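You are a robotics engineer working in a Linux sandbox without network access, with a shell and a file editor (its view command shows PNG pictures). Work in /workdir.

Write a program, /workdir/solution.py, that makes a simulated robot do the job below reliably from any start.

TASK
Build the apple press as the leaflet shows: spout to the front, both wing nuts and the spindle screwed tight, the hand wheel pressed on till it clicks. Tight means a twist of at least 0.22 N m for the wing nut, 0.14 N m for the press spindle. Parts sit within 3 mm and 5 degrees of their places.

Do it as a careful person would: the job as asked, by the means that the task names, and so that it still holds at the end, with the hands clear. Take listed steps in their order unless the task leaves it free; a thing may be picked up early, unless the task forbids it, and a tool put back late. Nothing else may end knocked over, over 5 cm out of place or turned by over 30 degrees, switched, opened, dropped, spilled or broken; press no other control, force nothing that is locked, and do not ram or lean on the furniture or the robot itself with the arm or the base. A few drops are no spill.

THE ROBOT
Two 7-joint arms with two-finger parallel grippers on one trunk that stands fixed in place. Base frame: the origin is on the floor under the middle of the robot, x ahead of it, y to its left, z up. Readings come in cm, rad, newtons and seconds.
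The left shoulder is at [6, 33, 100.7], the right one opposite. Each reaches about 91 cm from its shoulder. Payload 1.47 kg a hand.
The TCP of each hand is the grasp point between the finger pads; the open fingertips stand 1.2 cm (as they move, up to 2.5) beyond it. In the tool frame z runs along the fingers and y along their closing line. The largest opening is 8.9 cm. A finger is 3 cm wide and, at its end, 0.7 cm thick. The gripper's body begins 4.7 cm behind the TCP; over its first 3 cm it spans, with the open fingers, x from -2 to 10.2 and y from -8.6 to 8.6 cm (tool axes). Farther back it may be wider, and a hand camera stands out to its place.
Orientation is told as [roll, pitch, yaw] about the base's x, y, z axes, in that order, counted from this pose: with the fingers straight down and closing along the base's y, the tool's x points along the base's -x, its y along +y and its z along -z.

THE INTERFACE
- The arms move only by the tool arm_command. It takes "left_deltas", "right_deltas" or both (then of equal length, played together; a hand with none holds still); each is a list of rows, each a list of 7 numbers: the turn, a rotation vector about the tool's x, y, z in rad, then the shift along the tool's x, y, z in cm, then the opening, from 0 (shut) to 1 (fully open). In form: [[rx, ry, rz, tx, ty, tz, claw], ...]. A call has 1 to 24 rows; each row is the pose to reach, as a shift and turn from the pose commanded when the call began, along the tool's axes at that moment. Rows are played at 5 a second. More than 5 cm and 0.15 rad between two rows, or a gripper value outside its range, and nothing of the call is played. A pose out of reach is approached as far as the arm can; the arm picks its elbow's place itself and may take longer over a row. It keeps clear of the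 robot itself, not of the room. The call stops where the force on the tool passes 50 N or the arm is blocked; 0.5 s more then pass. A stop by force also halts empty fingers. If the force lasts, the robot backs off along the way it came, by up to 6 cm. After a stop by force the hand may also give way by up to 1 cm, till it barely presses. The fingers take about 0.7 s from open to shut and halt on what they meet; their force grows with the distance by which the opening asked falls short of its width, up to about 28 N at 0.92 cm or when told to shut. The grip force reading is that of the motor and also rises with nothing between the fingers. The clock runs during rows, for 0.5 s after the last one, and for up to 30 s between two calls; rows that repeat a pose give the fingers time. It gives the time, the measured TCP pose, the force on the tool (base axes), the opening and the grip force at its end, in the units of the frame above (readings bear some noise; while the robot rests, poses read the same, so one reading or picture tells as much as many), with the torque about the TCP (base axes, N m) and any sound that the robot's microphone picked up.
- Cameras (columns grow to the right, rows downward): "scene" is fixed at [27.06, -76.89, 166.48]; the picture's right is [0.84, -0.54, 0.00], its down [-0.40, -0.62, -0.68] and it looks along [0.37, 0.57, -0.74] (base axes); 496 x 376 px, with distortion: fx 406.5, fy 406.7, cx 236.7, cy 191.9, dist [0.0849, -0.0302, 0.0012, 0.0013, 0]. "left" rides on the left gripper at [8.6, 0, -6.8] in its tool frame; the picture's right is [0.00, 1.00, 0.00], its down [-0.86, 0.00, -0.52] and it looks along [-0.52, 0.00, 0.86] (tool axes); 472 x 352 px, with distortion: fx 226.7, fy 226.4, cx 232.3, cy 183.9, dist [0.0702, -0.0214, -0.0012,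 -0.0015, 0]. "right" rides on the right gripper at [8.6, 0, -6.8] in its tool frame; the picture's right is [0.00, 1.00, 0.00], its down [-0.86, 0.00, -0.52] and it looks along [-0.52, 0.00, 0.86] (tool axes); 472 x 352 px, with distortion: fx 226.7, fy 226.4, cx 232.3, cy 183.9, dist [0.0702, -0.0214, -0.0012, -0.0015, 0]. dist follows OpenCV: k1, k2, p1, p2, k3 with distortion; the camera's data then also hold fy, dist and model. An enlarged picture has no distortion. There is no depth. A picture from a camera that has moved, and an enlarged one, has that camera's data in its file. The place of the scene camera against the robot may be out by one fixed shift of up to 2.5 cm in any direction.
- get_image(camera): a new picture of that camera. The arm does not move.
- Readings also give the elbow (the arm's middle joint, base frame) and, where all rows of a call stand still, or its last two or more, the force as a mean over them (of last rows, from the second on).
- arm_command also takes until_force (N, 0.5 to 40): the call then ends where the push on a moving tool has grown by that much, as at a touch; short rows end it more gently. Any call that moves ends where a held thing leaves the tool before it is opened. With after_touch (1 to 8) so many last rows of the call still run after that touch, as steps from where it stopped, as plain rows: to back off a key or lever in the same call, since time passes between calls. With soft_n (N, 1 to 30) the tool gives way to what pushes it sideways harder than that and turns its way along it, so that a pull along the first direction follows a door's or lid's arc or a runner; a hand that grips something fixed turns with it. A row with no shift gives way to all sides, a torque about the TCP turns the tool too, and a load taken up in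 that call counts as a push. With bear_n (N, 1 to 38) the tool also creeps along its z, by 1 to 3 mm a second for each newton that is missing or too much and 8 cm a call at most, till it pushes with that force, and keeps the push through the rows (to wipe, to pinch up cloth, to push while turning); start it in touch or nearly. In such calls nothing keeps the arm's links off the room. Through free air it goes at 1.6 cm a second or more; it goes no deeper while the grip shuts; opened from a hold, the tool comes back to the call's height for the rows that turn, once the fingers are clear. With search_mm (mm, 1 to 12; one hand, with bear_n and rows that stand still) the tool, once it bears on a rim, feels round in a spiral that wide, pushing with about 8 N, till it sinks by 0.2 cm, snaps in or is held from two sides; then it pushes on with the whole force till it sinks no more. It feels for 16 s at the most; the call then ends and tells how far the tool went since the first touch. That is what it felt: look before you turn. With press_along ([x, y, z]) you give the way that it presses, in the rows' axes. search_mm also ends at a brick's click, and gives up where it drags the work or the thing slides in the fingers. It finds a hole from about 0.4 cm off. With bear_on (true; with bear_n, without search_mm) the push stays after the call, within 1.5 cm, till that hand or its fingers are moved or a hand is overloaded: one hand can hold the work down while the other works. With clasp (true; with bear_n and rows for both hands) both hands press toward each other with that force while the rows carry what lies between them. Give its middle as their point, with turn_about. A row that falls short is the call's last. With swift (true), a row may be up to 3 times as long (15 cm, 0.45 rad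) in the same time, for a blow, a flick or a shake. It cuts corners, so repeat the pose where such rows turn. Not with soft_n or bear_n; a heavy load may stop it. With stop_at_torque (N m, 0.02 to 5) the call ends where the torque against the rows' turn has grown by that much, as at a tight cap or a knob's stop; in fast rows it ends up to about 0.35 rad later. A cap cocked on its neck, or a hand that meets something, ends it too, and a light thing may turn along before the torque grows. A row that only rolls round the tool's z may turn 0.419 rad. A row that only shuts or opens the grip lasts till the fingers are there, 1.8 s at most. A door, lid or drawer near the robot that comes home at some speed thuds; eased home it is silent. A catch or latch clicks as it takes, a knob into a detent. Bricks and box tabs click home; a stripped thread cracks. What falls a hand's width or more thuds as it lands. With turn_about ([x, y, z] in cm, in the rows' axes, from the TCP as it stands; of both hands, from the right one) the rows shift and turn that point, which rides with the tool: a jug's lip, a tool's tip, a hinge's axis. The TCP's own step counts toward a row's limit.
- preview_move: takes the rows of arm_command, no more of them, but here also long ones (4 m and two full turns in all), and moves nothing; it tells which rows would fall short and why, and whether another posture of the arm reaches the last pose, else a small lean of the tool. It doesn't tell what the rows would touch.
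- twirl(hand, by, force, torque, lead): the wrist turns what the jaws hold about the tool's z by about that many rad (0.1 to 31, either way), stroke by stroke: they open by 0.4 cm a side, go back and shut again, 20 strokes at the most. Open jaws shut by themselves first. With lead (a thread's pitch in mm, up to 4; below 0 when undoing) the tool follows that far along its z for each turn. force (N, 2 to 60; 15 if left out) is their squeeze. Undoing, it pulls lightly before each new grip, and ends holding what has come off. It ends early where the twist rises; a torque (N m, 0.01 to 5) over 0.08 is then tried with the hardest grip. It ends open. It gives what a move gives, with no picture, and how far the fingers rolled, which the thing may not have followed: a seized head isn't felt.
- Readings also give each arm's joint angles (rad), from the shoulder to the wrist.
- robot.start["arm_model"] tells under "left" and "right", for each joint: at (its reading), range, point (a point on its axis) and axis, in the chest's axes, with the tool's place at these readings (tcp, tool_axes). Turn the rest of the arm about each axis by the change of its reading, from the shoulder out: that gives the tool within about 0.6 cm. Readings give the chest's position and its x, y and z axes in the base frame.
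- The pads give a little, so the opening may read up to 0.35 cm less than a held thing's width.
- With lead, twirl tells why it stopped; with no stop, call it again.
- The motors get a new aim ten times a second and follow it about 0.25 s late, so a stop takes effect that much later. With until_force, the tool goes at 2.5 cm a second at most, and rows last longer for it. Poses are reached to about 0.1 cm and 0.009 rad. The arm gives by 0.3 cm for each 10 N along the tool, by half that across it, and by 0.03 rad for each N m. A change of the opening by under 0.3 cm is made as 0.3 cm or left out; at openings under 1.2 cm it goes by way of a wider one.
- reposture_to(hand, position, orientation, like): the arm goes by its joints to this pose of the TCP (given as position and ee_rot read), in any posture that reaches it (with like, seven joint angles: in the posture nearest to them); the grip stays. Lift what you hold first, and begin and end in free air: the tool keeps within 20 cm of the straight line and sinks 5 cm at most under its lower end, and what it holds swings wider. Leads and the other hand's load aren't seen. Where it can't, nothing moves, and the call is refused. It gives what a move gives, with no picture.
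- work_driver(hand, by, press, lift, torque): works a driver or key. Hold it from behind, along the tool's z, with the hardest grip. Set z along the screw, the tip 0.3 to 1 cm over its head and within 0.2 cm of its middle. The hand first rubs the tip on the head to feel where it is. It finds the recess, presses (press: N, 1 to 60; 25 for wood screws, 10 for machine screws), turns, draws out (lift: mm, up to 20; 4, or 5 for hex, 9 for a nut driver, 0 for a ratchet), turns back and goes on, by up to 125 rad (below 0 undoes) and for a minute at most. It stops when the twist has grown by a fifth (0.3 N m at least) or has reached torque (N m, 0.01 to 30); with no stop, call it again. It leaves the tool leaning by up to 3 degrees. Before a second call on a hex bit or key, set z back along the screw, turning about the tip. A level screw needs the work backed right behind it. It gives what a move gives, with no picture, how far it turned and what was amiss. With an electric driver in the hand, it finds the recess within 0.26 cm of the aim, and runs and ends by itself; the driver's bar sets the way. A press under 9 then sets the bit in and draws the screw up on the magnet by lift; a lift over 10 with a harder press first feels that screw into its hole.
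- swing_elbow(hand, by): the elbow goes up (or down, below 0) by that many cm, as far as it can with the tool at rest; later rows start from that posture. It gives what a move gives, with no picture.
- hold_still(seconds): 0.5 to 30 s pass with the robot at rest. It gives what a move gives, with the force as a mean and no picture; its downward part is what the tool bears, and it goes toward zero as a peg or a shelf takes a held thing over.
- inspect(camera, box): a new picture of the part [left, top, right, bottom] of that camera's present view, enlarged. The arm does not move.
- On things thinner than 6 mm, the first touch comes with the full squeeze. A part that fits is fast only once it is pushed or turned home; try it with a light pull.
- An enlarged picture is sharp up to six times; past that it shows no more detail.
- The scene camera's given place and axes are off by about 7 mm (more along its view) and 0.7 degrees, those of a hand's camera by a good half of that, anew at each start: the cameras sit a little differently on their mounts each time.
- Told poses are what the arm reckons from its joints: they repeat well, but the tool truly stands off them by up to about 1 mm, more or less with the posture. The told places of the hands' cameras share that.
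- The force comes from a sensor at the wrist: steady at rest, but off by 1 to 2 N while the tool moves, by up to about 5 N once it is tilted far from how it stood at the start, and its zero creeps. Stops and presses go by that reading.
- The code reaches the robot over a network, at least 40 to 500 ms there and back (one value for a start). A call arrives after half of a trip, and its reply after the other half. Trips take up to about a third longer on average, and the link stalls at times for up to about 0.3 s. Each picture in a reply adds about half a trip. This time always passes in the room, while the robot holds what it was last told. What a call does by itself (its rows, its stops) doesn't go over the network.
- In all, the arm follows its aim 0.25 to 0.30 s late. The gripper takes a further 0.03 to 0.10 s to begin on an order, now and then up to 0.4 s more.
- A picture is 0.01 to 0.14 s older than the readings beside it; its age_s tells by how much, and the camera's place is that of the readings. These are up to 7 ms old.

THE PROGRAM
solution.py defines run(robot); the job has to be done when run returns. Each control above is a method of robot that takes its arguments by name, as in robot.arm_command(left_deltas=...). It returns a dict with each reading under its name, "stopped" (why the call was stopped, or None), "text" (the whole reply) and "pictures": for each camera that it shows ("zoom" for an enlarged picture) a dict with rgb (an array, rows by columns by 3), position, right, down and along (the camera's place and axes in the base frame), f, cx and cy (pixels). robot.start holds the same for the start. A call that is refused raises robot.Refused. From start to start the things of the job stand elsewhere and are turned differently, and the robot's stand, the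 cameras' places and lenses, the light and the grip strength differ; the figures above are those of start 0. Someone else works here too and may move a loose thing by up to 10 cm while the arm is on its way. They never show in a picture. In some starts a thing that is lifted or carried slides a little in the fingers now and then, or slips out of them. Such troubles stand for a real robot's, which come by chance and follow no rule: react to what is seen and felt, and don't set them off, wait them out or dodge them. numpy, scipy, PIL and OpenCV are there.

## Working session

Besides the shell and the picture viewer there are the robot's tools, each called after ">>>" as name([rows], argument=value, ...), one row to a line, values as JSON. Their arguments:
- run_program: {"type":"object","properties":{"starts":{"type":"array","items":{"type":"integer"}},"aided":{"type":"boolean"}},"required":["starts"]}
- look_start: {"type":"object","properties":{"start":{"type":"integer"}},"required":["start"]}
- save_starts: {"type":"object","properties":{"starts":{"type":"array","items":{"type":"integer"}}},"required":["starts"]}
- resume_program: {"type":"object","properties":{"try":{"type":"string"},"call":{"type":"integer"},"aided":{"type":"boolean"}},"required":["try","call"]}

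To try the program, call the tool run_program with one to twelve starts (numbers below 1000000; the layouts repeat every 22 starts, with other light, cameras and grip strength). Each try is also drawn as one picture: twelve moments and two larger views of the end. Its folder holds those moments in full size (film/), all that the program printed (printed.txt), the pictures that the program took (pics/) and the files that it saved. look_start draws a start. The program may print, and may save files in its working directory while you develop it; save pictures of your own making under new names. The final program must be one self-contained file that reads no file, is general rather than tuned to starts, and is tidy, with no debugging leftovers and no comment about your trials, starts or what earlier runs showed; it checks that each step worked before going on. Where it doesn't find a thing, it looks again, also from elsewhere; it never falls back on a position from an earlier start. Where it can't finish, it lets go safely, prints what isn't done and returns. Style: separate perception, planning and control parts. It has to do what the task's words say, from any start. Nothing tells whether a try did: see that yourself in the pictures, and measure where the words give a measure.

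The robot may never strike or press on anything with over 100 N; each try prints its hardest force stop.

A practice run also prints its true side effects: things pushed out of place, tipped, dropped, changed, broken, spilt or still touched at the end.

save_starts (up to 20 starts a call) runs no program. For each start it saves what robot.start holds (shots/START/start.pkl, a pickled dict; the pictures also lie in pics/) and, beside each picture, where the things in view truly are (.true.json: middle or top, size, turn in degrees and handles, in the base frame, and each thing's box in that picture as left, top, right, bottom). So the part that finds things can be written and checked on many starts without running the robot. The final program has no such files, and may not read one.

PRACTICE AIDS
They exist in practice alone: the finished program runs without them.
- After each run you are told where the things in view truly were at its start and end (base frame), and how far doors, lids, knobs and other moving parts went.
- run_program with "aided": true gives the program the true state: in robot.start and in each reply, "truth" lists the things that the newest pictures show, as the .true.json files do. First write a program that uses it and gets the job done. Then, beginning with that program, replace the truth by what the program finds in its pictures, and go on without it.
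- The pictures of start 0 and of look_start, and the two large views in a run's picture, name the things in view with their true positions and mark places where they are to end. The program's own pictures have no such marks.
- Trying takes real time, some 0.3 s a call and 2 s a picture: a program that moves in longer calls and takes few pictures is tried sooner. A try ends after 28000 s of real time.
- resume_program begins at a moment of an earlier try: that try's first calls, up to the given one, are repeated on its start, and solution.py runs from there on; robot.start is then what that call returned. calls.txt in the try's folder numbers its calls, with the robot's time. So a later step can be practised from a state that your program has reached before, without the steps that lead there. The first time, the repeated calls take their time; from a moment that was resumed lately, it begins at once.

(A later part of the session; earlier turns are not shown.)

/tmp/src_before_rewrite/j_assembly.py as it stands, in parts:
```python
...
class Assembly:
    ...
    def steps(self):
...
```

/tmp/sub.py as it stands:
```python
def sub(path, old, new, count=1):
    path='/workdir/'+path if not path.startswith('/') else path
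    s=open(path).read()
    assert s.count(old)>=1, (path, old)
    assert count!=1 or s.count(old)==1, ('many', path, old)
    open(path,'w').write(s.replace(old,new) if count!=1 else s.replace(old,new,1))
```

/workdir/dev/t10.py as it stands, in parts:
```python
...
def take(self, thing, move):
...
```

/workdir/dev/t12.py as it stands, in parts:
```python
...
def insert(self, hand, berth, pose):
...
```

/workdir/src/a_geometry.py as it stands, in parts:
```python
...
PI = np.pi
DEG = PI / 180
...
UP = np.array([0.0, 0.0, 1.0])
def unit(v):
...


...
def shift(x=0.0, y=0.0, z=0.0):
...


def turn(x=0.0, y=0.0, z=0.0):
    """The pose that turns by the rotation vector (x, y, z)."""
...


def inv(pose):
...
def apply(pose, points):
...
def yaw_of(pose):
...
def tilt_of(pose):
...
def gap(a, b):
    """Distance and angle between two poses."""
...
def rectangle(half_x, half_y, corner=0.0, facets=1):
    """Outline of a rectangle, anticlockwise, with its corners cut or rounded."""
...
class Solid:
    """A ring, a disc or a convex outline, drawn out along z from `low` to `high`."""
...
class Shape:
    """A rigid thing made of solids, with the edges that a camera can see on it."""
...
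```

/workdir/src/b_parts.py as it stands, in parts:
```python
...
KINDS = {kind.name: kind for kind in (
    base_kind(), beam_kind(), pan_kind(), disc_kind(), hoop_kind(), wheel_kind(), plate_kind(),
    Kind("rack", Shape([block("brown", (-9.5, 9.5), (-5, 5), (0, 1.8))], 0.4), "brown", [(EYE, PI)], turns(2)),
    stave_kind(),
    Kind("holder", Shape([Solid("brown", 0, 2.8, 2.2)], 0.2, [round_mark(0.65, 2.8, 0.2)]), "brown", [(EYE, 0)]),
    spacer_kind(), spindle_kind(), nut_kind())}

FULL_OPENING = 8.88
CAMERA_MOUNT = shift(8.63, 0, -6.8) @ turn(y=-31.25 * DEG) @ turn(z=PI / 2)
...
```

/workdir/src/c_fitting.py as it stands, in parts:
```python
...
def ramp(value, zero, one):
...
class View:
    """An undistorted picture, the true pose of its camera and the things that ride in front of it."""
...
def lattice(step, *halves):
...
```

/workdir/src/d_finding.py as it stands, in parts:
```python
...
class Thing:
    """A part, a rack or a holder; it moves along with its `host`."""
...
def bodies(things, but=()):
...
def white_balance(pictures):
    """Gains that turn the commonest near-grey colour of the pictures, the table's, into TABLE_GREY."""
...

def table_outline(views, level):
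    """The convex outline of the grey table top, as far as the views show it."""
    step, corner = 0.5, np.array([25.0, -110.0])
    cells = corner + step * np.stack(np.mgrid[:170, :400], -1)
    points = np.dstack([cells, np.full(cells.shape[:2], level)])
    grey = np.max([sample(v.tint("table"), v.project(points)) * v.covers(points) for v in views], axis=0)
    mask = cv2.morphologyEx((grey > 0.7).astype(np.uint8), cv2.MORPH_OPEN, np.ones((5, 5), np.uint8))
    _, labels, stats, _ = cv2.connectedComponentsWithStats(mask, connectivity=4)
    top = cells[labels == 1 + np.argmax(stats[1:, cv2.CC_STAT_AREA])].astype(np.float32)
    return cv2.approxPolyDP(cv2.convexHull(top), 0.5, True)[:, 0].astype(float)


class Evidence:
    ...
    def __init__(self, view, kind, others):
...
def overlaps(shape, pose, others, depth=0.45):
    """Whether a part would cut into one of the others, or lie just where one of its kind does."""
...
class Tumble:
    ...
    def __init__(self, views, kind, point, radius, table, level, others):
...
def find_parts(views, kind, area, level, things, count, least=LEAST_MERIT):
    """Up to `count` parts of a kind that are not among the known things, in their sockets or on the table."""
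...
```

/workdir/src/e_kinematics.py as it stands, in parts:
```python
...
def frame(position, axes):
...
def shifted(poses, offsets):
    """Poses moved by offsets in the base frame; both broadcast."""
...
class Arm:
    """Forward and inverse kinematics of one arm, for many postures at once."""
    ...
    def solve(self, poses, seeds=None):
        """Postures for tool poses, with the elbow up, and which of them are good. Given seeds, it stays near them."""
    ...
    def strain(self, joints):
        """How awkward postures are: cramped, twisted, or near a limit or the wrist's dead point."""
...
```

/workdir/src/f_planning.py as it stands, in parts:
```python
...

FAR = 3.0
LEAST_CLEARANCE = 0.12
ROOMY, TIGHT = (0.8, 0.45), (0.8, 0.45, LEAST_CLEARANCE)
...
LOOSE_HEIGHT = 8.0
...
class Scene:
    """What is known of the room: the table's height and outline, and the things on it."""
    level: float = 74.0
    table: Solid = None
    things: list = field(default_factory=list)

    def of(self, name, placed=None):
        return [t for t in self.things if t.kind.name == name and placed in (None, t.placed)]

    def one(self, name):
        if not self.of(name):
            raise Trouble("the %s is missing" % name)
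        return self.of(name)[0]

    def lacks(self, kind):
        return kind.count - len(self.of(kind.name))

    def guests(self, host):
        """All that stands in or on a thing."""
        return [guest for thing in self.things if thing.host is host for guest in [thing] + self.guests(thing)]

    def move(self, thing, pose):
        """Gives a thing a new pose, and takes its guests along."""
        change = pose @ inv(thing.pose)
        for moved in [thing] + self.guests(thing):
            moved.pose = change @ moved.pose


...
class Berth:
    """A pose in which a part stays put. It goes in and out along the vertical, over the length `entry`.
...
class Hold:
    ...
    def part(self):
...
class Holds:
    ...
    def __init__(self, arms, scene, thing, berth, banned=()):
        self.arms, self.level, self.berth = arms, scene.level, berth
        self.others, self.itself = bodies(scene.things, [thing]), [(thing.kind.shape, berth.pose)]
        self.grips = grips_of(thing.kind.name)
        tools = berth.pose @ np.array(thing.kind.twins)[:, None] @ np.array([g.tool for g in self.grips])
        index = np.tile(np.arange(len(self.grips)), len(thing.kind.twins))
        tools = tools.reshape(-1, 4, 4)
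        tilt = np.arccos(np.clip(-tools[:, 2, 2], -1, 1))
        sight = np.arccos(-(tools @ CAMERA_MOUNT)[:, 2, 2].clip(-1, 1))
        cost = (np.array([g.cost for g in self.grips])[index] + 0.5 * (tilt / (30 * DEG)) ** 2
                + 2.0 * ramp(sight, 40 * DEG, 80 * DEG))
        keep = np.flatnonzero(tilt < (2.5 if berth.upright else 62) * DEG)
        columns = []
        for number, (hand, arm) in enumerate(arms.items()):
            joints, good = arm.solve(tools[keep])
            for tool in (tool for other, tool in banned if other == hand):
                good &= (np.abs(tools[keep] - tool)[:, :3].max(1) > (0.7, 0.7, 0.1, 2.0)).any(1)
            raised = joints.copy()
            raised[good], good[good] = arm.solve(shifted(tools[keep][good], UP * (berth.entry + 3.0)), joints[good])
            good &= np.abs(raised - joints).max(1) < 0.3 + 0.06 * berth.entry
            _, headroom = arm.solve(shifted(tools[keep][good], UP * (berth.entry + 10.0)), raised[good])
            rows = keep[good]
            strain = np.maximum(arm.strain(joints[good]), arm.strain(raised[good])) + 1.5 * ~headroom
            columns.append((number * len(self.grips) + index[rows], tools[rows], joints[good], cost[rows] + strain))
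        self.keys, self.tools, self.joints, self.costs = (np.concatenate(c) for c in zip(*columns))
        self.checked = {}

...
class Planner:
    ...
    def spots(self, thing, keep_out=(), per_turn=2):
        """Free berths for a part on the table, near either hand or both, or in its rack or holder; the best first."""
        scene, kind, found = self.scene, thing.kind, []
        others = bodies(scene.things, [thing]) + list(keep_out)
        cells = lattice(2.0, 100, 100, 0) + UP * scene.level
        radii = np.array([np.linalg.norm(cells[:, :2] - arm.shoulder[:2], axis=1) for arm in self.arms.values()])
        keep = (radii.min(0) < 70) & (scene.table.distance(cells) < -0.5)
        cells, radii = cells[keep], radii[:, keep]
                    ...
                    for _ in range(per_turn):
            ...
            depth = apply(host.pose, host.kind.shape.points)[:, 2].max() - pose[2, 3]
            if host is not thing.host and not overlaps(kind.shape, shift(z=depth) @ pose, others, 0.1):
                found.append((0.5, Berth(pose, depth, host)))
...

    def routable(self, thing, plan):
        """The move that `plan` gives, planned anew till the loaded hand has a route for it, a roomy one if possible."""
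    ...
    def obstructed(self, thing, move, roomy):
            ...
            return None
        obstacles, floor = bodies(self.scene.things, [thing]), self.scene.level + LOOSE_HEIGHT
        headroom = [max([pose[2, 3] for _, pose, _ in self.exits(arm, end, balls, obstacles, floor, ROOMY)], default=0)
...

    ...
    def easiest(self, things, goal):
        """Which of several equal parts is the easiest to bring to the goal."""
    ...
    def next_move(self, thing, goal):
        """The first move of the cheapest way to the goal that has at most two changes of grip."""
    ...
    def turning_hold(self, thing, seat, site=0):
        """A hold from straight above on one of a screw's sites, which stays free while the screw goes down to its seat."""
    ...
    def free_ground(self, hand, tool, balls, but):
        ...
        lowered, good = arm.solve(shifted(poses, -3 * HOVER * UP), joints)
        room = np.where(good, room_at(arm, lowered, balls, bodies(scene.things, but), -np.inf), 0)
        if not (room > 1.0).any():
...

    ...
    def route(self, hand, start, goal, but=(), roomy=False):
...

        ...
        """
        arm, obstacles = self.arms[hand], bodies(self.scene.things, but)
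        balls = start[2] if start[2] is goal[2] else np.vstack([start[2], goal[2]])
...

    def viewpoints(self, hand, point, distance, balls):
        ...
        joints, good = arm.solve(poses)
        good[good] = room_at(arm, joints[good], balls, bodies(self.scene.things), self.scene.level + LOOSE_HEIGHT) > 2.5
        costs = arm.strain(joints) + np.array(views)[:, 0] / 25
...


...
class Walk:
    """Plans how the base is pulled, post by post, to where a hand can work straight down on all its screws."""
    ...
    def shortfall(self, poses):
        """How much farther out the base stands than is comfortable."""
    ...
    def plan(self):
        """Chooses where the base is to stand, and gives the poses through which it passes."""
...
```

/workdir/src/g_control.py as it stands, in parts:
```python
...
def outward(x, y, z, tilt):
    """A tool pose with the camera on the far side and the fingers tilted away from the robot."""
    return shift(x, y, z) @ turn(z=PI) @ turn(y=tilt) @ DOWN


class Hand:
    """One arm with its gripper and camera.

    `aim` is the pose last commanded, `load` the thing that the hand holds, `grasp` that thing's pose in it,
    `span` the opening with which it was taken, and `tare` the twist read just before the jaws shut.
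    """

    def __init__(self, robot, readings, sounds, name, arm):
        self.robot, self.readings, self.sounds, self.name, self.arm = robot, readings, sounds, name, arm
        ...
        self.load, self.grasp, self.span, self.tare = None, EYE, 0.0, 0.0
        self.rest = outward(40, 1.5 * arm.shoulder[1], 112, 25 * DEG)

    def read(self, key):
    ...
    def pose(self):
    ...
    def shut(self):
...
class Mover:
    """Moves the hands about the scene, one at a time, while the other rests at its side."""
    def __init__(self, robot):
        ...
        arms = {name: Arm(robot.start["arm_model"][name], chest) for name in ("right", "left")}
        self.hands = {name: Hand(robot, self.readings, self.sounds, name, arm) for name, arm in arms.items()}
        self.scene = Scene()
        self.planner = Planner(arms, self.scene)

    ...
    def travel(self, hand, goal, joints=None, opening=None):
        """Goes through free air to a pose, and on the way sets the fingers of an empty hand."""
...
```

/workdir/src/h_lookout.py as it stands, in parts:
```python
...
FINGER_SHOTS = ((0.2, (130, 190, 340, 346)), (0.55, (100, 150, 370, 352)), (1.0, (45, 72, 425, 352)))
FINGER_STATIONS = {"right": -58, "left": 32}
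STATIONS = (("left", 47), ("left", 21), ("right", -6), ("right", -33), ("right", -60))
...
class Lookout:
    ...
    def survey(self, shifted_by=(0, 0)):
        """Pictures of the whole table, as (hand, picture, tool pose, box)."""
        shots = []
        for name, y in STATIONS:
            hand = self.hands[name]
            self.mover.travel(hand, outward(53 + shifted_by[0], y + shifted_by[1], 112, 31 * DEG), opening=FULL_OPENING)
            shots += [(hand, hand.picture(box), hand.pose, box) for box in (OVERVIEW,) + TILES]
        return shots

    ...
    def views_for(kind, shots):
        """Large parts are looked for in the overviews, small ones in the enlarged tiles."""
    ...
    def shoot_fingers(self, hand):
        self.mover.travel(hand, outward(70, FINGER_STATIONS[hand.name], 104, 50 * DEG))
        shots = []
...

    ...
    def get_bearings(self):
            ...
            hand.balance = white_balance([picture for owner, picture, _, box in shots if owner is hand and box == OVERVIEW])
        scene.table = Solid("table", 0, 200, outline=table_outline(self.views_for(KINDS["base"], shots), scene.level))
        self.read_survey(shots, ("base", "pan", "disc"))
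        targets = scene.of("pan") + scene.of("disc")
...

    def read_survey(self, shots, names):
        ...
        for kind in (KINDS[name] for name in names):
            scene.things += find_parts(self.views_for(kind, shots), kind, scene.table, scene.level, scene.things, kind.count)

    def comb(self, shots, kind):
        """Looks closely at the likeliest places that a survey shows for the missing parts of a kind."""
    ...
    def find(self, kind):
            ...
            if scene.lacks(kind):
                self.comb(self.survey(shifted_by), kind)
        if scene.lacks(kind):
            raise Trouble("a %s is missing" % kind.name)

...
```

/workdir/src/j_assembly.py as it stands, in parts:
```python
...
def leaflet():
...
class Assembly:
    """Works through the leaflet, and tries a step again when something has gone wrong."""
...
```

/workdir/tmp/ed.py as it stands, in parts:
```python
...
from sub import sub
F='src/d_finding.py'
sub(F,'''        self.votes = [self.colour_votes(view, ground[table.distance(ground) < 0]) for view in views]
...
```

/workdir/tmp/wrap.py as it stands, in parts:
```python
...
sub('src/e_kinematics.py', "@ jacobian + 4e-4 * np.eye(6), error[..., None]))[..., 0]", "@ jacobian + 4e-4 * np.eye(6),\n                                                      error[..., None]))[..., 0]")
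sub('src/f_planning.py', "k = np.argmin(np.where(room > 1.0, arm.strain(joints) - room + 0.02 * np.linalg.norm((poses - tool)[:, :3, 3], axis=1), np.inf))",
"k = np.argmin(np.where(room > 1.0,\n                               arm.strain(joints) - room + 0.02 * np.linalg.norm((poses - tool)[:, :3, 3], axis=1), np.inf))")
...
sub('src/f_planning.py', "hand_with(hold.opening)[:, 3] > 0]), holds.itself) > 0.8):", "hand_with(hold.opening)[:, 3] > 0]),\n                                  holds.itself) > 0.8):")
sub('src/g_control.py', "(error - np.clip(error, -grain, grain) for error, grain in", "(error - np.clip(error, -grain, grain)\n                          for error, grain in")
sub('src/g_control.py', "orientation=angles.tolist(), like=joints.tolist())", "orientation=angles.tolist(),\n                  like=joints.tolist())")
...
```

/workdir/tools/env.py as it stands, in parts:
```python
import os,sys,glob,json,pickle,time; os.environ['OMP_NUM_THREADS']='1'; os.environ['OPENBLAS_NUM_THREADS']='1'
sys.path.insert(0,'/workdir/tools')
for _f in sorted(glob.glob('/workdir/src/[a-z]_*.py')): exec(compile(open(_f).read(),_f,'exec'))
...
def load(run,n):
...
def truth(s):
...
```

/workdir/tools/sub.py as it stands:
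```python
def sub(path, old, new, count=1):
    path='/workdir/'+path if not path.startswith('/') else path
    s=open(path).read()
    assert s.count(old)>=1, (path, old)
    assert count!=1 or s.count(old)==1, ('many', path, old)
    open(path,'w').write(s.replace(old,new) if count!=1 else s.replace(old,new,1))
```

View /workdir/tmp/m.png

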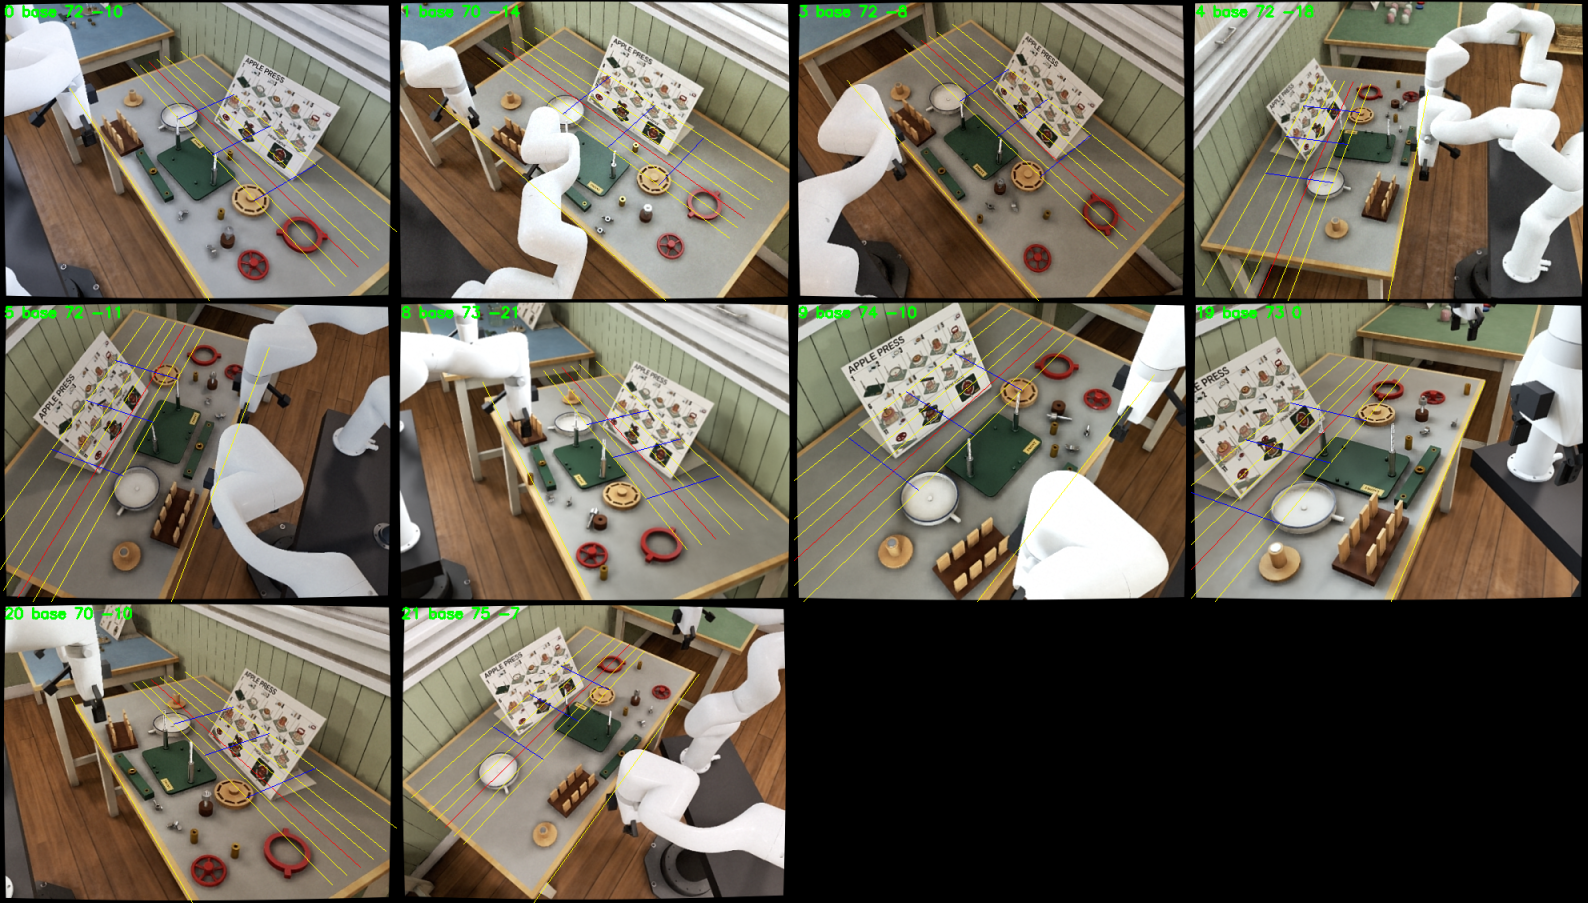

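```bash
cd /workdir; cat > tmp/lf2.py <<'E'
exec(open('tools/env.py').read())
C={0:[(248,56),(340,109),(299,177),(217,121)],3:[(234,32),(309,93),(261,158),(196,99)],20:[(268,67),(329,117),(278,193),(222,127)],21:[(83,58),(162,26),(187,93),(118,132)],1:[(215,35),(309,92),(275,157),(189,97)],9:[(35,45),(172,-3),(197,82),(90,146)]}
for s,c in C.items():
    st=pickle.load(open(f'shots/{s}/start.pkl','rb')); p=st['pictures']['scene']; H=turn(z=-45*DEG if s in (19,21) else 0)
    T=inv(H)@frame(p['position'],[p['right'],p['down'],p['along']]); e=T[:3,3]
    r=[T[:3,:3]@[(x/.8-p['cx'])/p['f'],(y/.8-p['cy'])/p['f'],1] for x,y in c]
    br,bl=[e+d*(74-e[2])/d[2] for d in r[2:]]; u=unit(bl-br)
    tl,tr=[e+d*((b-e)@u)/(d@u) for d,b in zip(r[:2],(bl,br))]
    print(s,apply(inv(H),[q for n,q in truth(s) if n=='base'][0][:3,3]).round(),bl.round(),br.round(),tl.round(),tr.round())
E
python3 tmp/lf2.py; sed -n 17,50p src/b_parts.py; grep -n -A22 "^class Shape" src/a_geometry.py; grep -n "def block" -A4 src/a_geometry.py; ls tools exp | head -60
```

```text
0 [ 72. -11.  74.] [93.  4. 74.] [100. -37.  74.] [108.   7.  99.] [112. -35.  99.]
3 [73. -9. 74.] [91.  8. 74.] [ 90. -32.  74.] [110.   8. 100.] [107. -32. 100.]
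20 [ 70. -11.  74.] [95.  2. 74.] [ 89. -40.  74.] [113.  -1.  97.] [101. -41.  99.]
21 [75. -8. 74.] [99. 14. 74.] [ 88. -23.  74.] [108.  12. 107.] [105. -28. 101.]
1 [ 70. -15.  74.] [94. 10. 74.] [ 94. -36.  74.] [109.  10.  98.] [105. -36. 101.]
9 [ 74. -10.  74.] [99. 11. 74.] [ 90. -31.  74.] [115.   7. 102.] [102. -34. 100.]
class Site:
    """A place where the jaws can close on a part: across the y of `at`, coming along its -z or askew of it.

    The fingertips reach one of the `depths` beyond it; askew, the pads may stand off sideways by `offsets`.
    With `sink`, they are lowered that much more, so as to sweep the table as they shut.
    """
    at: np.ndarray
    width: float
    depths: tuple
    cost: float = 0.0
    askew: float = 90 * DEG
    offsets: tuple = (0, 0.5, 0.95)
    sink: float = 0.0


@dataclass
class Kind:
    """A kind of thing.

    `stances` are the ways it can rest on the table, each with the range of yaws that change its outline much;
    `spins` are turns about its own axis that show only in details, and `twins` are turns that leave it the same.
    `tipped` lists leaning poses from which it falls upright when it is let go.
    """
    name: str
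    shape: Shape
    colour: str
    stances: list
    twins: list = field(default_factory=lambda: [EYE])
    sites: list = field(default_factory=list)
    count: int = 1
    spins: list = field(default_factory=list)
    tipped: list = field(default_factory=list)

    @property
233:class Shape:
234-    """A rigid thing made of solids, with the edges that a camera can see on it."""
235-
236-    def __init__(self, solids, spacing, marks=(), drawn=None):
237-        self.solids, self.spacing = solids, spacing
238-        drawn = solids if drawn is None else drawn
239-        self.edges = np.vstack([np.zeros((0, 13))] + [s.edges(spacing) for s in drawn] + list(marks))
240-        skins = [s.skin(min(2 * spacing, max(0.5, s.extent / 3))) for s in solids]
241-        colours = np.concatenate([[s.colour] * len(k) for s, k in zip(solids, skins)])
242-        skin = np.vstack(skins)
243-        outside = self.distance(skin[:, :3]) > -0.05
244-        self.skin, self.colours = skin[outside], colours[outside]
245-        self.points = self.skin[:, :3]
246-        self.middle = (self.points.min(0) + self.points.max(0)) / 2
247-        self.half = self.points.max(0) - self.middle + 0.1
248-        self.extent = np.linalg.norm(self.points - self.middle, axis=1).max()
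249-
250-    def distance(self, points):
251-        return np.min([s.distance(points) for s in self.solids], axis=0)
252-
253-    def hides(self, points, eye, shrink=0.02):
254-        hidden = np.zeros(len(points), bool)
255-        for solid in self.solids:
227:def block(colour, x, y, z, at=EYE):
228-    """A box between the given pairs of bounds."""
229-    outline = rectangle(abs(x[1] - x[0]) / 2, abs(y[1] - y[0]) / 2)
230-    return Solid(colour, min(z), max(z), outline=outline, at=at @ shift(np.mean(x), np.mean(y)))
231-
exp:
e1.py
e2.py
e3.py
e4.py
e5.py
lib0.py

tools:
ba2.py
bad.py
det.py
dims.py
ends.py
env.py
f.sh
meas.py
mf.py
mont.py
moved.py
plan.py
rec.py
refine.py
replan.py
sub.py
trace.py
vm.py
```

```bash
cd /workdir; cp -r src src_bak061; python3 - <<'E'
import sys; sys.path.insert(0,'/workdir/tools')
from sub import sub
B,D,F,G,H='src/b_parts.py','src/d_finding.py','src/f_planning.py','src/g_control.py','src/h_lookout.py'
sub(B,'''FULL_OPENING = 8.88''','''LEAFLET = Shape([Solid("white", -25, 25, outline=[(0, 0), (24, 0), (24, 27), (14, 27)], at=turn(x=PI / 2))], 2.0, drawn=[])

FULL_OPENING = 8.88''')
sub(D,'''def table_outline(views, level):
    """The convex outline of the grey table top, as far as the views show it."""
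    step, corner = 0.5, np.array([25.0, -110.0])
    cells = corner + step * np.stack(np.mgrid[:170, :400], -1)
    points = np.dstack([cells, np.full(cells.shape[:2], level)])
''','''def table_outline(views, middle, halves):
    """The convex outline of the grey table top, as far as the views show it within a level rectangle."""
    points = apply(middle, lattice(0.5, *halves, 0)).reshape(1 + 4 * halves[0], -1, 3)
''')
sub(D,'''    top = cells[labels == 1 + np.argmax(stats[1:, cv2.CC_STAT_AREA])].astype(np.float32)
    return cv2.approxPolyDP(cv2.convexHull(top), 0.5, True)[:, 0].astype(float)
''','''    top = points[labels == 1 + np.argmax(stats[1:, cv2.CC_STAT_AREA]), :2].astype(np.float32)
    return cv2.approxPolyDP(cv2.convexHull(top), 0.5, True)[:, 0].astype(float)


def table_heading(views, level):
    """The turn about the robot that brings x square to the table's near edge: the longest that faces the robot."""
    table = Solid("table", 0, 1, outline=table_outline(views, shift(40, 0, level), (80, 120)))
    lengths = np.linalg.norm(np.roll(table.outline, -1, axis=0) - table.outline, axis=1)
    x, y = -table.normals[np.argmax(lengths * ramp(table.offsets, 0, 2 * table.offsets.min()))]
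    return turn(z=np.arctan2(y, x))
''')
sub(F,'''    """What is known of the room: the table's height and outline, and the things on it."""
    level: float = 74.0
    table: Solid = None
    things: list = field(default_factory=list)
''','''    """What is known of the room: the table's heading, height and outline, and the things and the leaflet on it."""
    heading: np.ndarray
    level: float = USUAL_LEVEL
    table: Solid = None
    things: list = field(default_factory=list)
    leaflet: np.ndarray = None

    def obstacles(self, but=()):
        return bodies(self.things, but) + ([] if self.leaflet is None else [(LEAFLET, self.leaflet)])

    def mind_leaflet(self):
        """Keeps room for the leaflet's stand: behind where the base stood first, and behind all that lies there."""
        if self.leaflet is None and self.of("base"):
            self.leaflet = shift(*self.one("base").pose[:3, 3]) @ self.heading @ shift(17.5)
        for thing in self.things if self.leaflet is not None else ():
            x, y, _ = apply(inv(self.leaflet) @ thing.pose, thing.kind.shape.points).T
            self.leaflet = self.leaflet @ shift(np.max(x[np.abs(y) < LEAFLET.half[1]] + 4.0, initial=0.0))
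''')
sub(F,"FAR = 3.0\n","USUAL_LEVEL = 74.0\nFAR = 3.0\n")
sub(F,"self.others, self.itself = bodies(scene.things, [thing]),","self.others, self.itself = scene.obstacles([thing]),")
sub(F,"others = bodies(scene.things, [thing]) + list(keep_out)","others = scene.obstacles([thing]) + list(keep_out)")
sub(F,"obstacles, floor = bodies(self.scene.things, [thing]),","obstacles, floor = self.scene.obstacles([thing]),")
sub(F,"balls, bodies(scene.things, but), -np.inf)","balls, scene.obstacles(but), -np.inf)")
sub(F,"self.arms[hand], bodies(self.scene.things, but)","self.arms[hand], self.scene.obstacles(but)")
sub(F,"balls, bodies(self.scene.things), self.scene.level + LOOSE_HEIGHT)","balls, self.scene.obstacles(), self.scene.level + LOOSE_HEIGHT)")
sub(F,'''            if host is not thing.host and not overlaps(''','''            if host is not thing.host and not host.placed and not overlaps(''')
sub(G,'''    """A tool pose with the camera on the far side and the fingers tilted away from the robot."""''','''    """A tool pose with the camera on the far side and the fingers tilted toward x."""''')
sub(G,"def __init__(self, robot, readings, sounds, name, arm):","def __init__(self, robot, readings, sounds, name, arm, heading):")
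sub(G,'''        self.rest = outward(40, 1.5 * arm.shoulder[1], 112, 25 * DEG)
''','''        self.front = shift(*arm.shoulder[:2]) @ heading
        self.rest = self.front @ outward(34, 0.5 * arm.shoulder[1], 112, 25 * DEG)
''')
sub(G,'''    `span` the opening with which it was taken, and `tare` the twist read just before the jaws shut.
''','''    `span` the opening with which it was taken, and `tare` the twist read just before the jaws shut.
    `front` is a frame on the floor under the shoulder that faces the table.
''')
sub(G,'''        self.hands = {name: Hand(robot, self.readings, self.sounds, name, arm) for name, arm in arms.items()}
        self.scene = Scene()
''','''        self.scene = Scene(table_heading(first_views(robot), USUAL_LEVEL))
        self.hands = {name: Hand(robot, self.readings, self.sounds, name, arm, self.scene.heading)
                      for name, arm in arms.items()}
''')
sub(G,'''class Hand:
''','''def first_views(robot):
    """What the hands' cameras show at the start."""
    pictures, views = [robot.start["pictures"][name] for name in ("right", "left")], []
    for p in pictures:
        lens = np.array([[p["f"], 0, p["cx"]], [0, p["f"], p["cy"]], [0, 0, 1]])
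        straight = {**p, "rgb": cv2.undistort(np.ascontiguousarray(p["rgb"]), lens, np.array(p["dist"], float))}
        views.append(View(straight, frame(p["position"], (p["right"], p["down"], p["along"])), (), white_balance([p])))
    return views


class Hand:
''')
sub(H,'FINGER_STATIONS = {"right": -58, "left": 32}','FINGER_STATIONS = {"right": -25, "left": -1}')
sub(H,"outward(70, FINGER_STATIONS[hand.name], 104, 50 * DEG)","hand.front @ outward(64, FINGER_STATIONS[hand.name], 104, 50 * DEG)")
sub(H,'''            hand = self.hands[name]
            self.mover.travel(hand, outward(53 + shifted_by[0], y + shifted_by[1], 112, 31 * DEG), opening=FULL_OPENING)
''','''            hand, pose = self.hands[name], self.scene.heading @ shift(*shifted_by) @ outward(53, y, 112, 31 * DEG)
            self.mover.travel(hand, pose, opening=FULL_OPENING)
''')
sub(H,'''        scene.table = Solid("table", 0, 200, outline=table_outline(self.views_for(KINDS["base"], shots), scene.level))
''','''        outline = table_outline(self.views_for(KINDS["base"], shots), scene.heading @ shift(67, -10, scene.level), (42, 100))
        scene.table = Solid("table", 0, 200, outline=outline)
''')
sub(H,'''scene.table, scene.level, scene.things, kind.count)
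''','''scene.table, scene.level, scene.things, kind.count)
        scene.mind_leaflet()
''')
sub(H,'''                self.comb(self.survey(shifted_by), kind)
''','''                self.comb(self.survey(shifted_by), kind)
        scene.mind_leaflet()
''')
E
cat > tmp/hd.py <<'E'
exec(open('tools/env.py').read())
class R: pass
for s in list(range(12))+[19,20,21]:
    r=R(); r.start=pickle.load(open(f'shots/{s}/start.pkl','rb')); m=Mover(r); h=m.scene.heading
    print(s,round(yaw_of(h)/DEG,1),[white_balance([r.start['pictures'][n]]).round(2) for n in ('right','left')])
    if s in (0,19):
        for n,hand in m.hands.items():
            for tag,p in [('rest',hand.rest),('fing',hand.front @ outward(64, FINGER_STATIONS[n], 104, 50 * DEG))]+[((y,d),h@shift(*d)@outward(53,y,112,31*DEG)) for nn,y in STATIONS for d in ((0,0),(4,8),(-3,-8)) if nn==n]:
                q,g=hand.arm.solve(p); print('   ',n,tag,g[0],q[0].round(2),hand.arm.strain(q).round(1))
print(hand.arm.low,hand.arm.high)
E
python3 tmp/hd.py
```

```text
0 0.0 [array([0.93, 0.9 , 0.86], dtype=float32), array([0.92, 0.94, 0.96], dtype=float32)]
    right rest True [-0.56 -0.64 -0.02  2.3   0.25  1.11 -0.64] [1.]
    right fing True [-0.5   0.28  0.12  1.81  0.88  0.35 -1.13] [0.4]
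    right (-6, (0, 0)) True [ 0.63 -0.12 -0.    1.92 -0.39  0.93  0.8 ] [0.2]
    right (-6, (4, 8)) True [ 0.75  0.16 -0.04  1.58 -0.4   1.01  0.86] [0.2]
    right (-6, (-3, -8)) True [ 0.49 -0.36  0.01  2.15 -0.32  0.89  0.65] [0.4]
    right (-33, (0, 0)) True [ 0.   -0.43  0.    2.23 -0.    0.8   0.  ] [0.6]
    right (-33, (4, 8)) True [ 0.19 -0.26 -0.    2.08 -0.14  0.79  0.26] [0.1]
    right (-33, (-3, -8)) True [-0.22 -0.5  -0.    2.28  0.15  0.84 -0.3 ] [0.9]
    right (-60, (0, 0)) True [-0.63 -0.12  0.    1.92  0.39  0.93 -0.79] [0.2]
    right (-60, (4, 8)) True [-0.43 -0.15  0.01  1.96  0.29  0.85 -0.57] [0.1]
    right (-60, (-3, -8)) True [-0.82 -0.02  0.02  1.79  0.45  1.03 -0.97] [0.2]
    left rest True [-0.56 -0.64 -0.02  2.3   0.25  1.11 -0.64] [1.]
    left fing True [ 0.04  0.11 -0.03  2.13 -0.09  0.03  0.09] [0.6]
    left (47, (0, 0)) True [-0.35 -0.34 -0.    2.14  0.24  0.84 -0.47] [0.3]
    left (47, (4, 8)) True [-0.5  -0.1   0.01  1.9   0.32  0.88 -0.64] [0.1]
    left (47, (-3, -8)) True [-0.17 -0.51 -0.    2.29  0.12  0.83 -0.23] [0.9]
    left (21, (0, 0)) True [ 0.3  -0.36  0.    2.16 -0.21  0.83  0.41] [0.4]
    left (21, (4, 8)) True [ 0.1  -0.28 -0.    2.11 -0.07  0.78  0.13] [0.1]
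    left (21, (-3, -8)) True [ 0.51 -0.34  0.01  2.13 -0.33  0.9   0.67] [0.3]
1 0.6 [array([0.93, 0.93, 0.98], dtype=float32), array([0.77, 0.77, 0.81], dtype=float32)]
2 0.4 [array([0.74, 0.73, 0.73], dtype=float32), array([0.77, 0.77, 0.79], dtype=float32)]
3 0.0 [array([0.92, 0.96, 1.03], dtype=float32), array([0.93, 0.99, 1.12], dtype=float32)]
4 -0.3 [array([1.  , 0.99, 1.  ], dtype=float32), array([0.94, 0.94, 0.98], dtype=float32)]
5 0.3 [array([0.83, 0.87, 0.92], dtype=float32), array([1.12, 1.24, 1.38], dtype=float32)]
6 0.0 [array([0.82, 0.83, 0.87], dtype=float32), array([0.84, 0.88, 0.93], dtype=float32)]
7 -0.3 [array([0.8 , 0.84, 0.88], dtype=float32), array([0.76, 0.81, 0.88], dtype=float32)]
8 -0.3 [array([0.88, 0.89, 0.94], dtype=float32), array([0.8 , 0.78, 0.8 ], dtype=float32)]
9 0.0 [array([1.01, 1.07, 1.15], dtype=float32), array([0.83, 0.88, 0.95], dtype=float32)]
10 -0.3 [array([0.96, 1.  , 1.11], dtype=float32), array([0.85, 0.89, 1.  ], dtype=float32)]
11 0.3 [array([0.91, 0.94, 1.05], dtype=float32), array([0.95, 1.05, 1.17], dtype=float32)]
19 -44.7 [array([0.99, 1.05, 1.15], dtype=float32), array([0.83, 0.83, 0.86], dtype=float32)]
    right rest True [-1.34 -0.64 -0.02  2.3   0.25  1.11 -0.64] [1.]
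    right fing True [-1.28  0.28  0.12  1.81  0.88  0.35 -1.13] [0.4]
    right (-6, (0, 0)) False [-0.15 -1.03  0.06  2.53 -0.3   1.22  0.72] [1.7]
    right (-6, (4, 8)) True [-0.   -0.71  0.05  2.37 -0.4   1.12  0.93] [1.4]
    right (-6, (-3, -8)) False [-0.39 -1.31  0.02  2.53 -0.19  1.33  0.4 ] [1.6]
    right (-33, (0, 0)) False [-1.46 -1.01 -0.05  2.53  0.33  1.22 -0.77] [1.7]
    right (-33, (4, 8)) False [-1.03 -1.05 -0.03  2.53  0.13  1.1  -0.3 ] [1.6]
    right (-33, (-3, -8)) True [-1.79 -0.83 -0.06  2.42  0.44  1.29 -1.12] [1.7]
    right (-60, (0, 0)) True [-2.02 -0.17 -0.    1.91  0.54  1.26 -1.37] [0.2]
    right (-60, (4, 8)) True [-1.81 -0.37 -0.03  2.11  0.5   1.16 -1.2 ] [0.3]
    right (-60, (-3, -8)) True [-2.16  0.07  0.03  1.64  0.54  1.34 -1.45] [0.3]
    left rest True [ 0.22 -0.64 -0.02  2.3   0.25  1.11 -0.64] [1.]
    left fing True [ 0.82  0.11 -0.03  2.13 -0.09  0.03  0.09] [0.6]
    left (47, (0, 0)) True [ 0.46  0.63  0.03  0.92  0.15  1.07 -0.34] [0.1]
    left (47, (4, 8)) False [ 0.37  0.3   0.    1.7   0.    0.9  -0.37] [0.]
    left (47, (-3, -8)) True [ 0.58  0.39  0.02  1.31  0.11  0.92 -0.23] [0.1]
    left (21, (0, 0)) True [ 0.9   0.49 -0.01  1.16 -0.06  0.96  0.13] [0.]
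    left (21, (4, 8)) True [ 0.76  0.71  0.    0.81  0.01  1.08 -0.02] [0.]
    left (21, (-3, -8)) True [ 1.04  0.42 -0.03  1.26 -0.14  0.94  0.29] [0.1]
20 0.3 [array([1.  , 1.09, 1.22], dtype=float32), array([0.84, 0.91, 1.  ], dtype=float32)]
21 -44.6 [array([0.87, 0.94, 1.05], dtype=float32), array([0.86, 0.91, 0.99], dtype=float32)]
[-2.954 -1.925 -2.954  0.5   -2.954 -1.558 -2.954] [2.954 1.959 2.954 2.43  2.954 2.3   2.954]
```

```bash
cd /workdir; python3 - <<'E'
import sys; sys.path.insert(0,'/workdir/tools')
from sub import sub
H='src/h_lookout.py'
sub(H,'''            hand, pose = self.hands[name], self.scene.heading @ shift(*shifted_by) @ outward(53, y, 112, 31 * DEG)
            self.mover.travel(hand, pose, opening=FULL_OPENING)
''','''            hand, leeway = self.hands[name], lattice(4.0, 8, 4, 4) + 4 * UP
            poses = self.scene.heading @ shifted(shift(*shifted_by) @ outward(53, y, 112, 31 * DEG), leeway)
            joints, good = hand.arm.solve(poses)
            best = np.argmin(np.where(good, np.linalg.norm(leeway, axis=1) + 2 * hand.arm.strain(joints), np.inf))
            self.mover.travel(hand, poses[best], joints[best], FULL_OPENING)
''')
sub(H,'''        """Pictures of the whole table, as (hand, picture, tool pose, box)."""''','''        """Pictures of the whole table from as near to the stations as the arms get, as (hand, picture, tool pose, box)."""''')
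E
cat > tmp/pl.py <<'E'
exec(open('tools/env.py').read())
class R: pass
s=int(sys.argv[1])
r=R(); r.start=pickle.load(open(f'shots/{s}/start.pkl','rb')); A=Assembly(r); sc=A.scene; pl=A.planner; h=sc.heading
for n,y in STATIONS:
    hand, leeway = A.mover.hands[n], lattice(4.0, 8, 4, 4) + 4 * UP
    poses = h @ shifted(outward(53, y, 112, 31 * DEG), leeway); joints, good = hand.arm.solve(poses)
    print(n,y,leeway[np.argmin(np.where(good, np.linalg.norm(leeway, axis=1) + 2 * hand.arm.strain(joints), np.inf))],end='; ')
sc.table=Solid('table',0,200,outline=apply(h,[(49,-75,0),(109,-75,0),(109,55,0),(49,55,0)])[:,:2])
sc.things+=[Thing(KINDS[n],p) for n,p in truth(s)]
st=sc.of('stave'); c=np.mean([t.pose[:3,3] for t in st],0); rack=Thing(KINDS['rack'],shift(c[0],c[1],74)@turn(z=yaw_of(st[0].pose))); sc.things.append(rack)
for t in st: t.host=rack
v=first_views(r)[0]
for n in ('wheel','holder','spindle','nut'):
    f=find_parts([v],KINDS[n],sc.table,74.0,sc.things,KINDS[n].count,0.2); sc.things+=f
    print(n,[(apply(inv(h),t.middle).round(),round(tilt_of(t.pose),1)) for t in f])
sc.mind_leaflet(); print('leaflet',apply(inv(h),sc.leaflet[:3,3]))
base=sc.one('base'); base.placed=True; print('shortfall',Walk(pl).shortfall(base.pose), gap(Walk(pl).plan()[-1],base.pose))
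for step in A.steps[1:]:
    if not sc.of(step.part,False): print('no',step.part); continue
    t0=time.time(); host=sc.one(step.host); goal=Berth(host.pose@shift(z=step.travel)@step.place,step.entry,host)
    th=pl.easiest(sc.of(step.part,False),goal); out=[]
    for _ in range(4):
        try: m=pl.routable(th,lambda: pl.next_move(th,goal))
        except Trouble as e: out.append(str(e)); break
        out.append('%s c%.1f t%.0f>%.0f %s'%(m.take.hand,m.cost,180-tilt_of(m.take.tool)/DEG,180-tilt_of(m.leave.tool)/DEG,apply(inv(h),m.target.pose[:3,3]).round()))
        th.pose=m.leave.part@inv(m.leave.part)@m.target.rest; th.host=m.target.host
        if m.target is goal: break
    th.pose,th.placed,th.host=goal.pose,True,host
    if step.travel:
        try: out.append(pl.turning_hold(th,host.pose@step.place).hand)
        except Trouble as e: out.append(str(e))
        th.pose=host.pose@step.place
    print(step.title,out,round(time.time()-t0),flush=True)
E
(python3 tmp/pl.py 19 > tmp/t0.txt 2>&1 & python3 tmp/pl.py 21 > tmp/t1.txt 2>&1; wait); cat tmp/t0.txt tmp/t1.txt
```

```text
left 47 [0. 0. 0.]; left 21 [0. 0. 0.]; right -6 [0. 0. 4.]; right -33 [0. 0. 4.]; right -60 [0. 0. 0.]; wheel [(array([ 64., -47.,  75.]), np.float64(0.0))]
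holder [(array([ 64., -32.,  75.]), np.float64(0.0))]
spindle [(array([ 64., -32.,  79.]), np.float64(0.0))]
nut [(array([ 53., -32.,  75.]), np.float64(0.0)), (array([ 60., -25.,  75.]), np.float64(1.6))]
leaflet [90.753 -0.778 74.   ]
shortfall -6.682209725102517 (np.float64(2.220446049250313e-15), np.float64(7.845680003902116e-17))
juice pan ['right c1.2 t0>0 [73. -1. 75.]'] 2
basket disc ['right c0.2 t0>0 [73. -1. 76.]'] 1
stave 1 ['right c1.7 t22>22 [78. -1. 76.]'] 4
stave 2 ['right c1.4 t22>22 [68. -1. 76.]'] 3
stave 3 ['right c1.1 t0>0 [77. -4. 76.]'] 2
stave 4 ['right c1.1 t0>0 [77.  3. 76.]'] 3
stave 5 ['right c1.3 t8>8 [70.  3. 76.]'] 2
stave 6 ['right c2.0 t8>8 [70. -4. 76.]'] 3
stave 7 ['right c1.8 t8>8 [73. -6. 76.]'] 3
stave 8 ['right c2.1 t0>0 [73.  4. 76.]'] 2
basket hoop ['right c1.3 t0>0 [73. -1. 82.]'] 1
pressing plate ['right c0.8 t8>8 [73. -1. 79.]'] 5
first spacer ['right c1.2 t8>8 [84. -1. 84.]'] 12
second spacer ['right c3.2 t15>15 [63. -0. 84.]'] 2
cross beam ['no way to move the beam'] 0
first wing nut ['right c11.0 t30>30 [84. -1. 91.]', 'right'] 7
second wing nut ['no way to move the nut', 'right'] 1
spindle ['right c1.8 t8>8 [73. -1. 86.]', 'right'] 1
hand wheel ['right c0.5 t8>8 [73. -1. 92.]', 'right'] 1
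left 47 [0. 0. 0.]; left 21 [0. 0. 0.]; right -6 [0. 0. 4.]; right -33 [0. 0. 4.]; right -60 [0. 0. 0.]; wheel [(array([ 56., -46.,  75.]), np.float64(0.0))]
holder [(array([ 64., -33.,  75.]), np.float64(0.0))]
spindle [(array([ 64., -33.,  79.]), np.float64(0.0))]
nut [(array([ 55., -32.,  75.]), np.float64(0.0)), (array([ 55., -23.,  75.]), np.float64(1.6))]
leaflet [92.537 -8.318 74.   ]
shortfall -6.498602065952149 (np.float64(5.329070518200751e-15), np.float64(5.551115123125783e-17))
juice pan ['right c4.8 t15>15 [75. -8. 75.]'] 3
basket disc ['right c0.3 t0>0 [75. -8. 76.]'] 1
stave 1 ['right c1.8 t22>22 [70. -9. 76.]'] 4
stave 2 ['right c1.8 t22>22 [80. -8. 76.]'] 5
stave 3 ['right c1.4 t8>8 [71. -5. 76.]'] 3
stave 4 ['right c1.8 t8>8 [ 72. -12.  76.]'] 3
stave 5 ['right c1.1 t0>0 [ 79. -12.  76.]'] 2
stave 6 ['right c1.2 t8>8 [78. -5. 76.]'] 3
stave 7 ['right c1.3 t0>0 [75. -3. 76.]'] 1
stave 8 ['right c2.1 t8>8 [ 75. -13.  76.]'] 1
basket hoop ['right c1.3 t0>0 [75. -8. 82.]'] 2
pressing plate ['right c0.7 t0>0 [75. -8. 79.]'] 6
first spacer ['right c1.9 t8>8 [64. -9. 84.]'] 5
second spacer ['right c2.6 t15>15 [86. -8. 84.]'] 5
cross beam ['right c5.2 t37>37 [75. 18. 74.]', 'right c0.1 t0>0 [75. -8. 88.]'] 3
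first wing nut ['right c9.1 t30>30 [64. -9. 91.]', 'right'] 8
second wing nut ['no way to move the nut', 'right'] 1
spindle ['right c1.7 t8>8 [75. -8. 86.]', 'right'] 1
hand wheel ['right c1.7 t8>8 [75. -8. 92.]', 'right'] 1
```

```bash
cd /workdir; sed -n '/^def beam_kind/,/^def spindle_kind/p' src/b_parts.py; cat > tmp/rc.py <<'E'
exec(open('tools/env.py').read())
class R: pass
r=R(); r.start=pickle.load(open(f'shots/19/start.pkl','rb')); m=Mover(r); a=m.hands['right'].arm
print(r.start['arm_model']['right']['range'], a.shoulder, a.points)
for lim in (2.43,2.55,2.65):
    Arm.FOLDED_ELBOW=a.high[3]=lim
    for tilt in (20,0,-15,-30):
        for z in (75,79,86,95):
            ds=np.arange(15,50,0.5); q,g=a.solve(np.array([m.hands['right'].front@outward(d,0,z,tilt*DEG) for d in ds])); print(ds[g].min(),end=' ')
        print('|',end=' ')
    print(lim)
E
python3 tmp/rc.py; cat runs/0[0-4]*/log.txt 2>/dev/null | grep -i -E "NOT ARRIVED|fell short|falls short" | cut -c1-300 | head -8
```

```text
def beam_kind():
    solids = [block("green", (-12.6, 12.6), (-1.7, 1.7), (0, BEAM_TOP)), Solid("brass", BEAM_TOP, BUSH_TOP, 1.4)]
    marks = [round_mark(0.65, BUSH_TOP, 0.2)]
    marks += [round_mark(r, BEAM_TOP, 0.2, shift(side * POST_X)) for side in (-1, 1) for r in (0.7, 0.41)]
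    return Kind("beam", Shape(solids, 0.35, marks), "green", [(EYE, PI)], turns(2),
                [Site(shift(z=1.5), 3.4, (1.2, 0.7), askew=40 * DEG)])


def nut_kind():
    wing = [(0.8, 0.27), (1.95, 0.77), (2.25, 1.87), (1.72, 2.24), (0.8, 1.37)]
    solids = [Solid("steel", 0, 1.32, 0.9, 0.52)]
    solids += [Solid("steel", -0.17, 0.17, outline=wing, at=spin @ turn(x=PI / 2)) for spin in turns(2)]
    rolls = [turn(z=-17.5 * DEG), turn(z=17.5 * DEG)]
    sites = [Site(shift(z=1.87) @ turn(z=PI / 2), 4.5, (1.2, 0.7, 0.5, 0.35), offsets=(0, 0.5, -0.5, -0.7, -0.9))]
    sites += [Site(roll @ shift(z=2.2) @ turn(z=PI / 2) @ turn(y=side * PI / 2), 4.4, (0.74,), 2.0, 0, sink=0.4)
              for roll in rolls for side in (-1, 1)]
    sites += [Site(roll @ shift(z=1.12) @ turn(x=side * PI / 2), 2.24, (0.7,), 6.0, 0)
              for roll in [EYE] + rolls for side in (-1, 1)]
    sites += [Site(shift(z=1.32), 1.8, (0.85,), 30.0, 0)]
    stances = [(EYE, PI)] + [(on_side(0.9) @ roll, 2 * PI) for roll in [EYE] + rolls]
    return Kind("nut", Shape(solids, 0.1), "steel", stances, turns(2), sites, 2,
                tipped=[about((0, 0.9, 0), turn(x=-32 * DEG))])


def spindle_kind():
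[[-3.05433, 3.05433], [-2.02458, 2.05949], [-3.05433, 3.05433], [-0.05236, 3.15905], [-3.05433, 3.05433], [-1.65806, 3.10669], [-3.05433, 3.05433]] [  6.007 -32.999 100.71 ] [[  6.007 -32.999 100.71 ]
 [  6.007 -32.999 100.71 ]
 [  5.645 -25.689 129.08 ]
 [  5.756 -30.779 130.39 ]
 [  6.653 -65.449 124.88 ]
 [  6.653 -65.449 124.88 ]
 [  6.865 -73.039 115.18 ]]
[507] NOT ARRIVED left [63.12 36.08 84.03] y-0.3 t149.8 [ 0.053 -0.09   4.495] [-0.15  0.2   0.11] q0 [-0.119  0.466  0.117  2.264  0.328 -0.115 -0.37 ] q [-0.026  0.314  0.009  2.279  0.307  0.021 -0.328] ik (array([[-0.089,  0.207,  0.044,  2.27 ,  0.114,  0.143, -0.159]]), array([ True]))
[481] NOT ARRIVED right [ 63.61 -38.46  85.38] y-44.9 t172.2 [-0.078  0.046 12.663] [ 0.21  0.21 -0.22] q0 [-0.337  0.529  0.29   1.876 -0.372  0.682  0.972] q [-0.353  0.436  0.316  1.85  -0.311  0.794  0.923] ik (array([[-0.051,  0.28 , -0.013,  1.673, -0.093,  1.092,  0.763]]), array([ True]))
[723] NOT ARRIVED right [ 60.5  -49.95  83.44] y-22.6 t179.8 [-0.052  0.004  9.69 ] [-0.15 -0.06 -0.03] q0 [-0.195  0.56  -0.12   1.806  0.093  0.784  0.03 ] q [-0.19   0.487 -0.129  1.784  0.08   0.876  0.038] ik (array([[-0.302,  0.364,  0.   ,  1.67 , -0.   ,  1.107,  0.094]]), array([ True]))
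[704] NOT ARRIVED right [ 69.83 -31.17  83.77] y31.6 t170.2 [-0.036 -0.004  5.466] [-0.22 -0.03 -0.12] q0 [ 0.042  0.703  0.03   1.583 -0.229  0.77  -0.328] q [ 0.037  0.635  0.038  1.56  -0.216  0.862 -0.349] ik (array([[ 0.101,  0.565, -0.036,  1.509, -0.151,  0.976, -0.398]]), array([ True]))
[516] NOT ARRIVED left [64.11 50.   82.22] y-0.1 t157.4 [-0.089  0.049  6.153] [0.   0.13 0.09] q0 [-0.429  0.539  0.145  2.032  0.225  0.209 -0.531] q [-0.421  0.452  0.133  2.033  0.215  0.29  -0.51 ] ik (array([[-0.365,  0.328,  0.065,  2.009,  0.225,  0.439, -0.494]]), array([ True]))
[714] NOT ARRIVED right [ 61.7  -44.84  91.32] y-13.4 t179.8 [ 2.128 35.887 11.335] [0.03 0.07 8.97] q0 [-0.209  0.344 -0.141  1.824  0.054  0.981 -0.101] q [-0.126  0.379 -0.098  1.707  0.04   1.058 -0.002] ik (array([[ 0.395,  0.572,  0.   ,  1.083, -0.002,  1.487,  0.472]]), array([ True]))
[166] NOT ARRIVED left [71.31 18.09 82.96] y-117.5 t179.7 [-0.017 -0.021 18.671] [ 0.21  0.15 -0.32] q0 [ 0.058  0.922  0.262  1.215 -0.241  1.04  -1.709] q [ 0.052  0.86   0.276  1.199 -0.229  1.11  -1.716] ik (array([[ 0.224,  0.895,  0.   ,  0.568, -0.   ,  1.679, -1.832]]), array([ True]))
[210] NOT ARRIVED right [ 78.43 -37.9   86.62] y6.6 t172.3 [-0.061  0.046  7.357] [ 0.09  0.19 -0.05] q0 [-0.098  1.018  0.045  1.012 -0.017  0.984 -0.183] q [-0.098  0.946  0.045  0.948 -0.014  1.115 -0.183] ik (array([[-0.076,  0.955,  0.005,  0.721,  0.021,  1.338, -0.191]]), array([ True]))Traceback (most recent call last):
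  File "/workdir/tmp/rc.py", line 9, in <module>
    ds=np.arange(15,50,0.5); q,g=a.solve(np.array([m.hands['right'].front@outward(d,0,z,tilt*DEG) for d in ds])); print(ds[g].min(),end=' ')
                                                                                                                        ~~~~~~~~~^^
    return umr_minimum(a, axis, None, out, keepdims, initial, where)
ValueError: zero-size array to reduction operation minimum which has no identity
```

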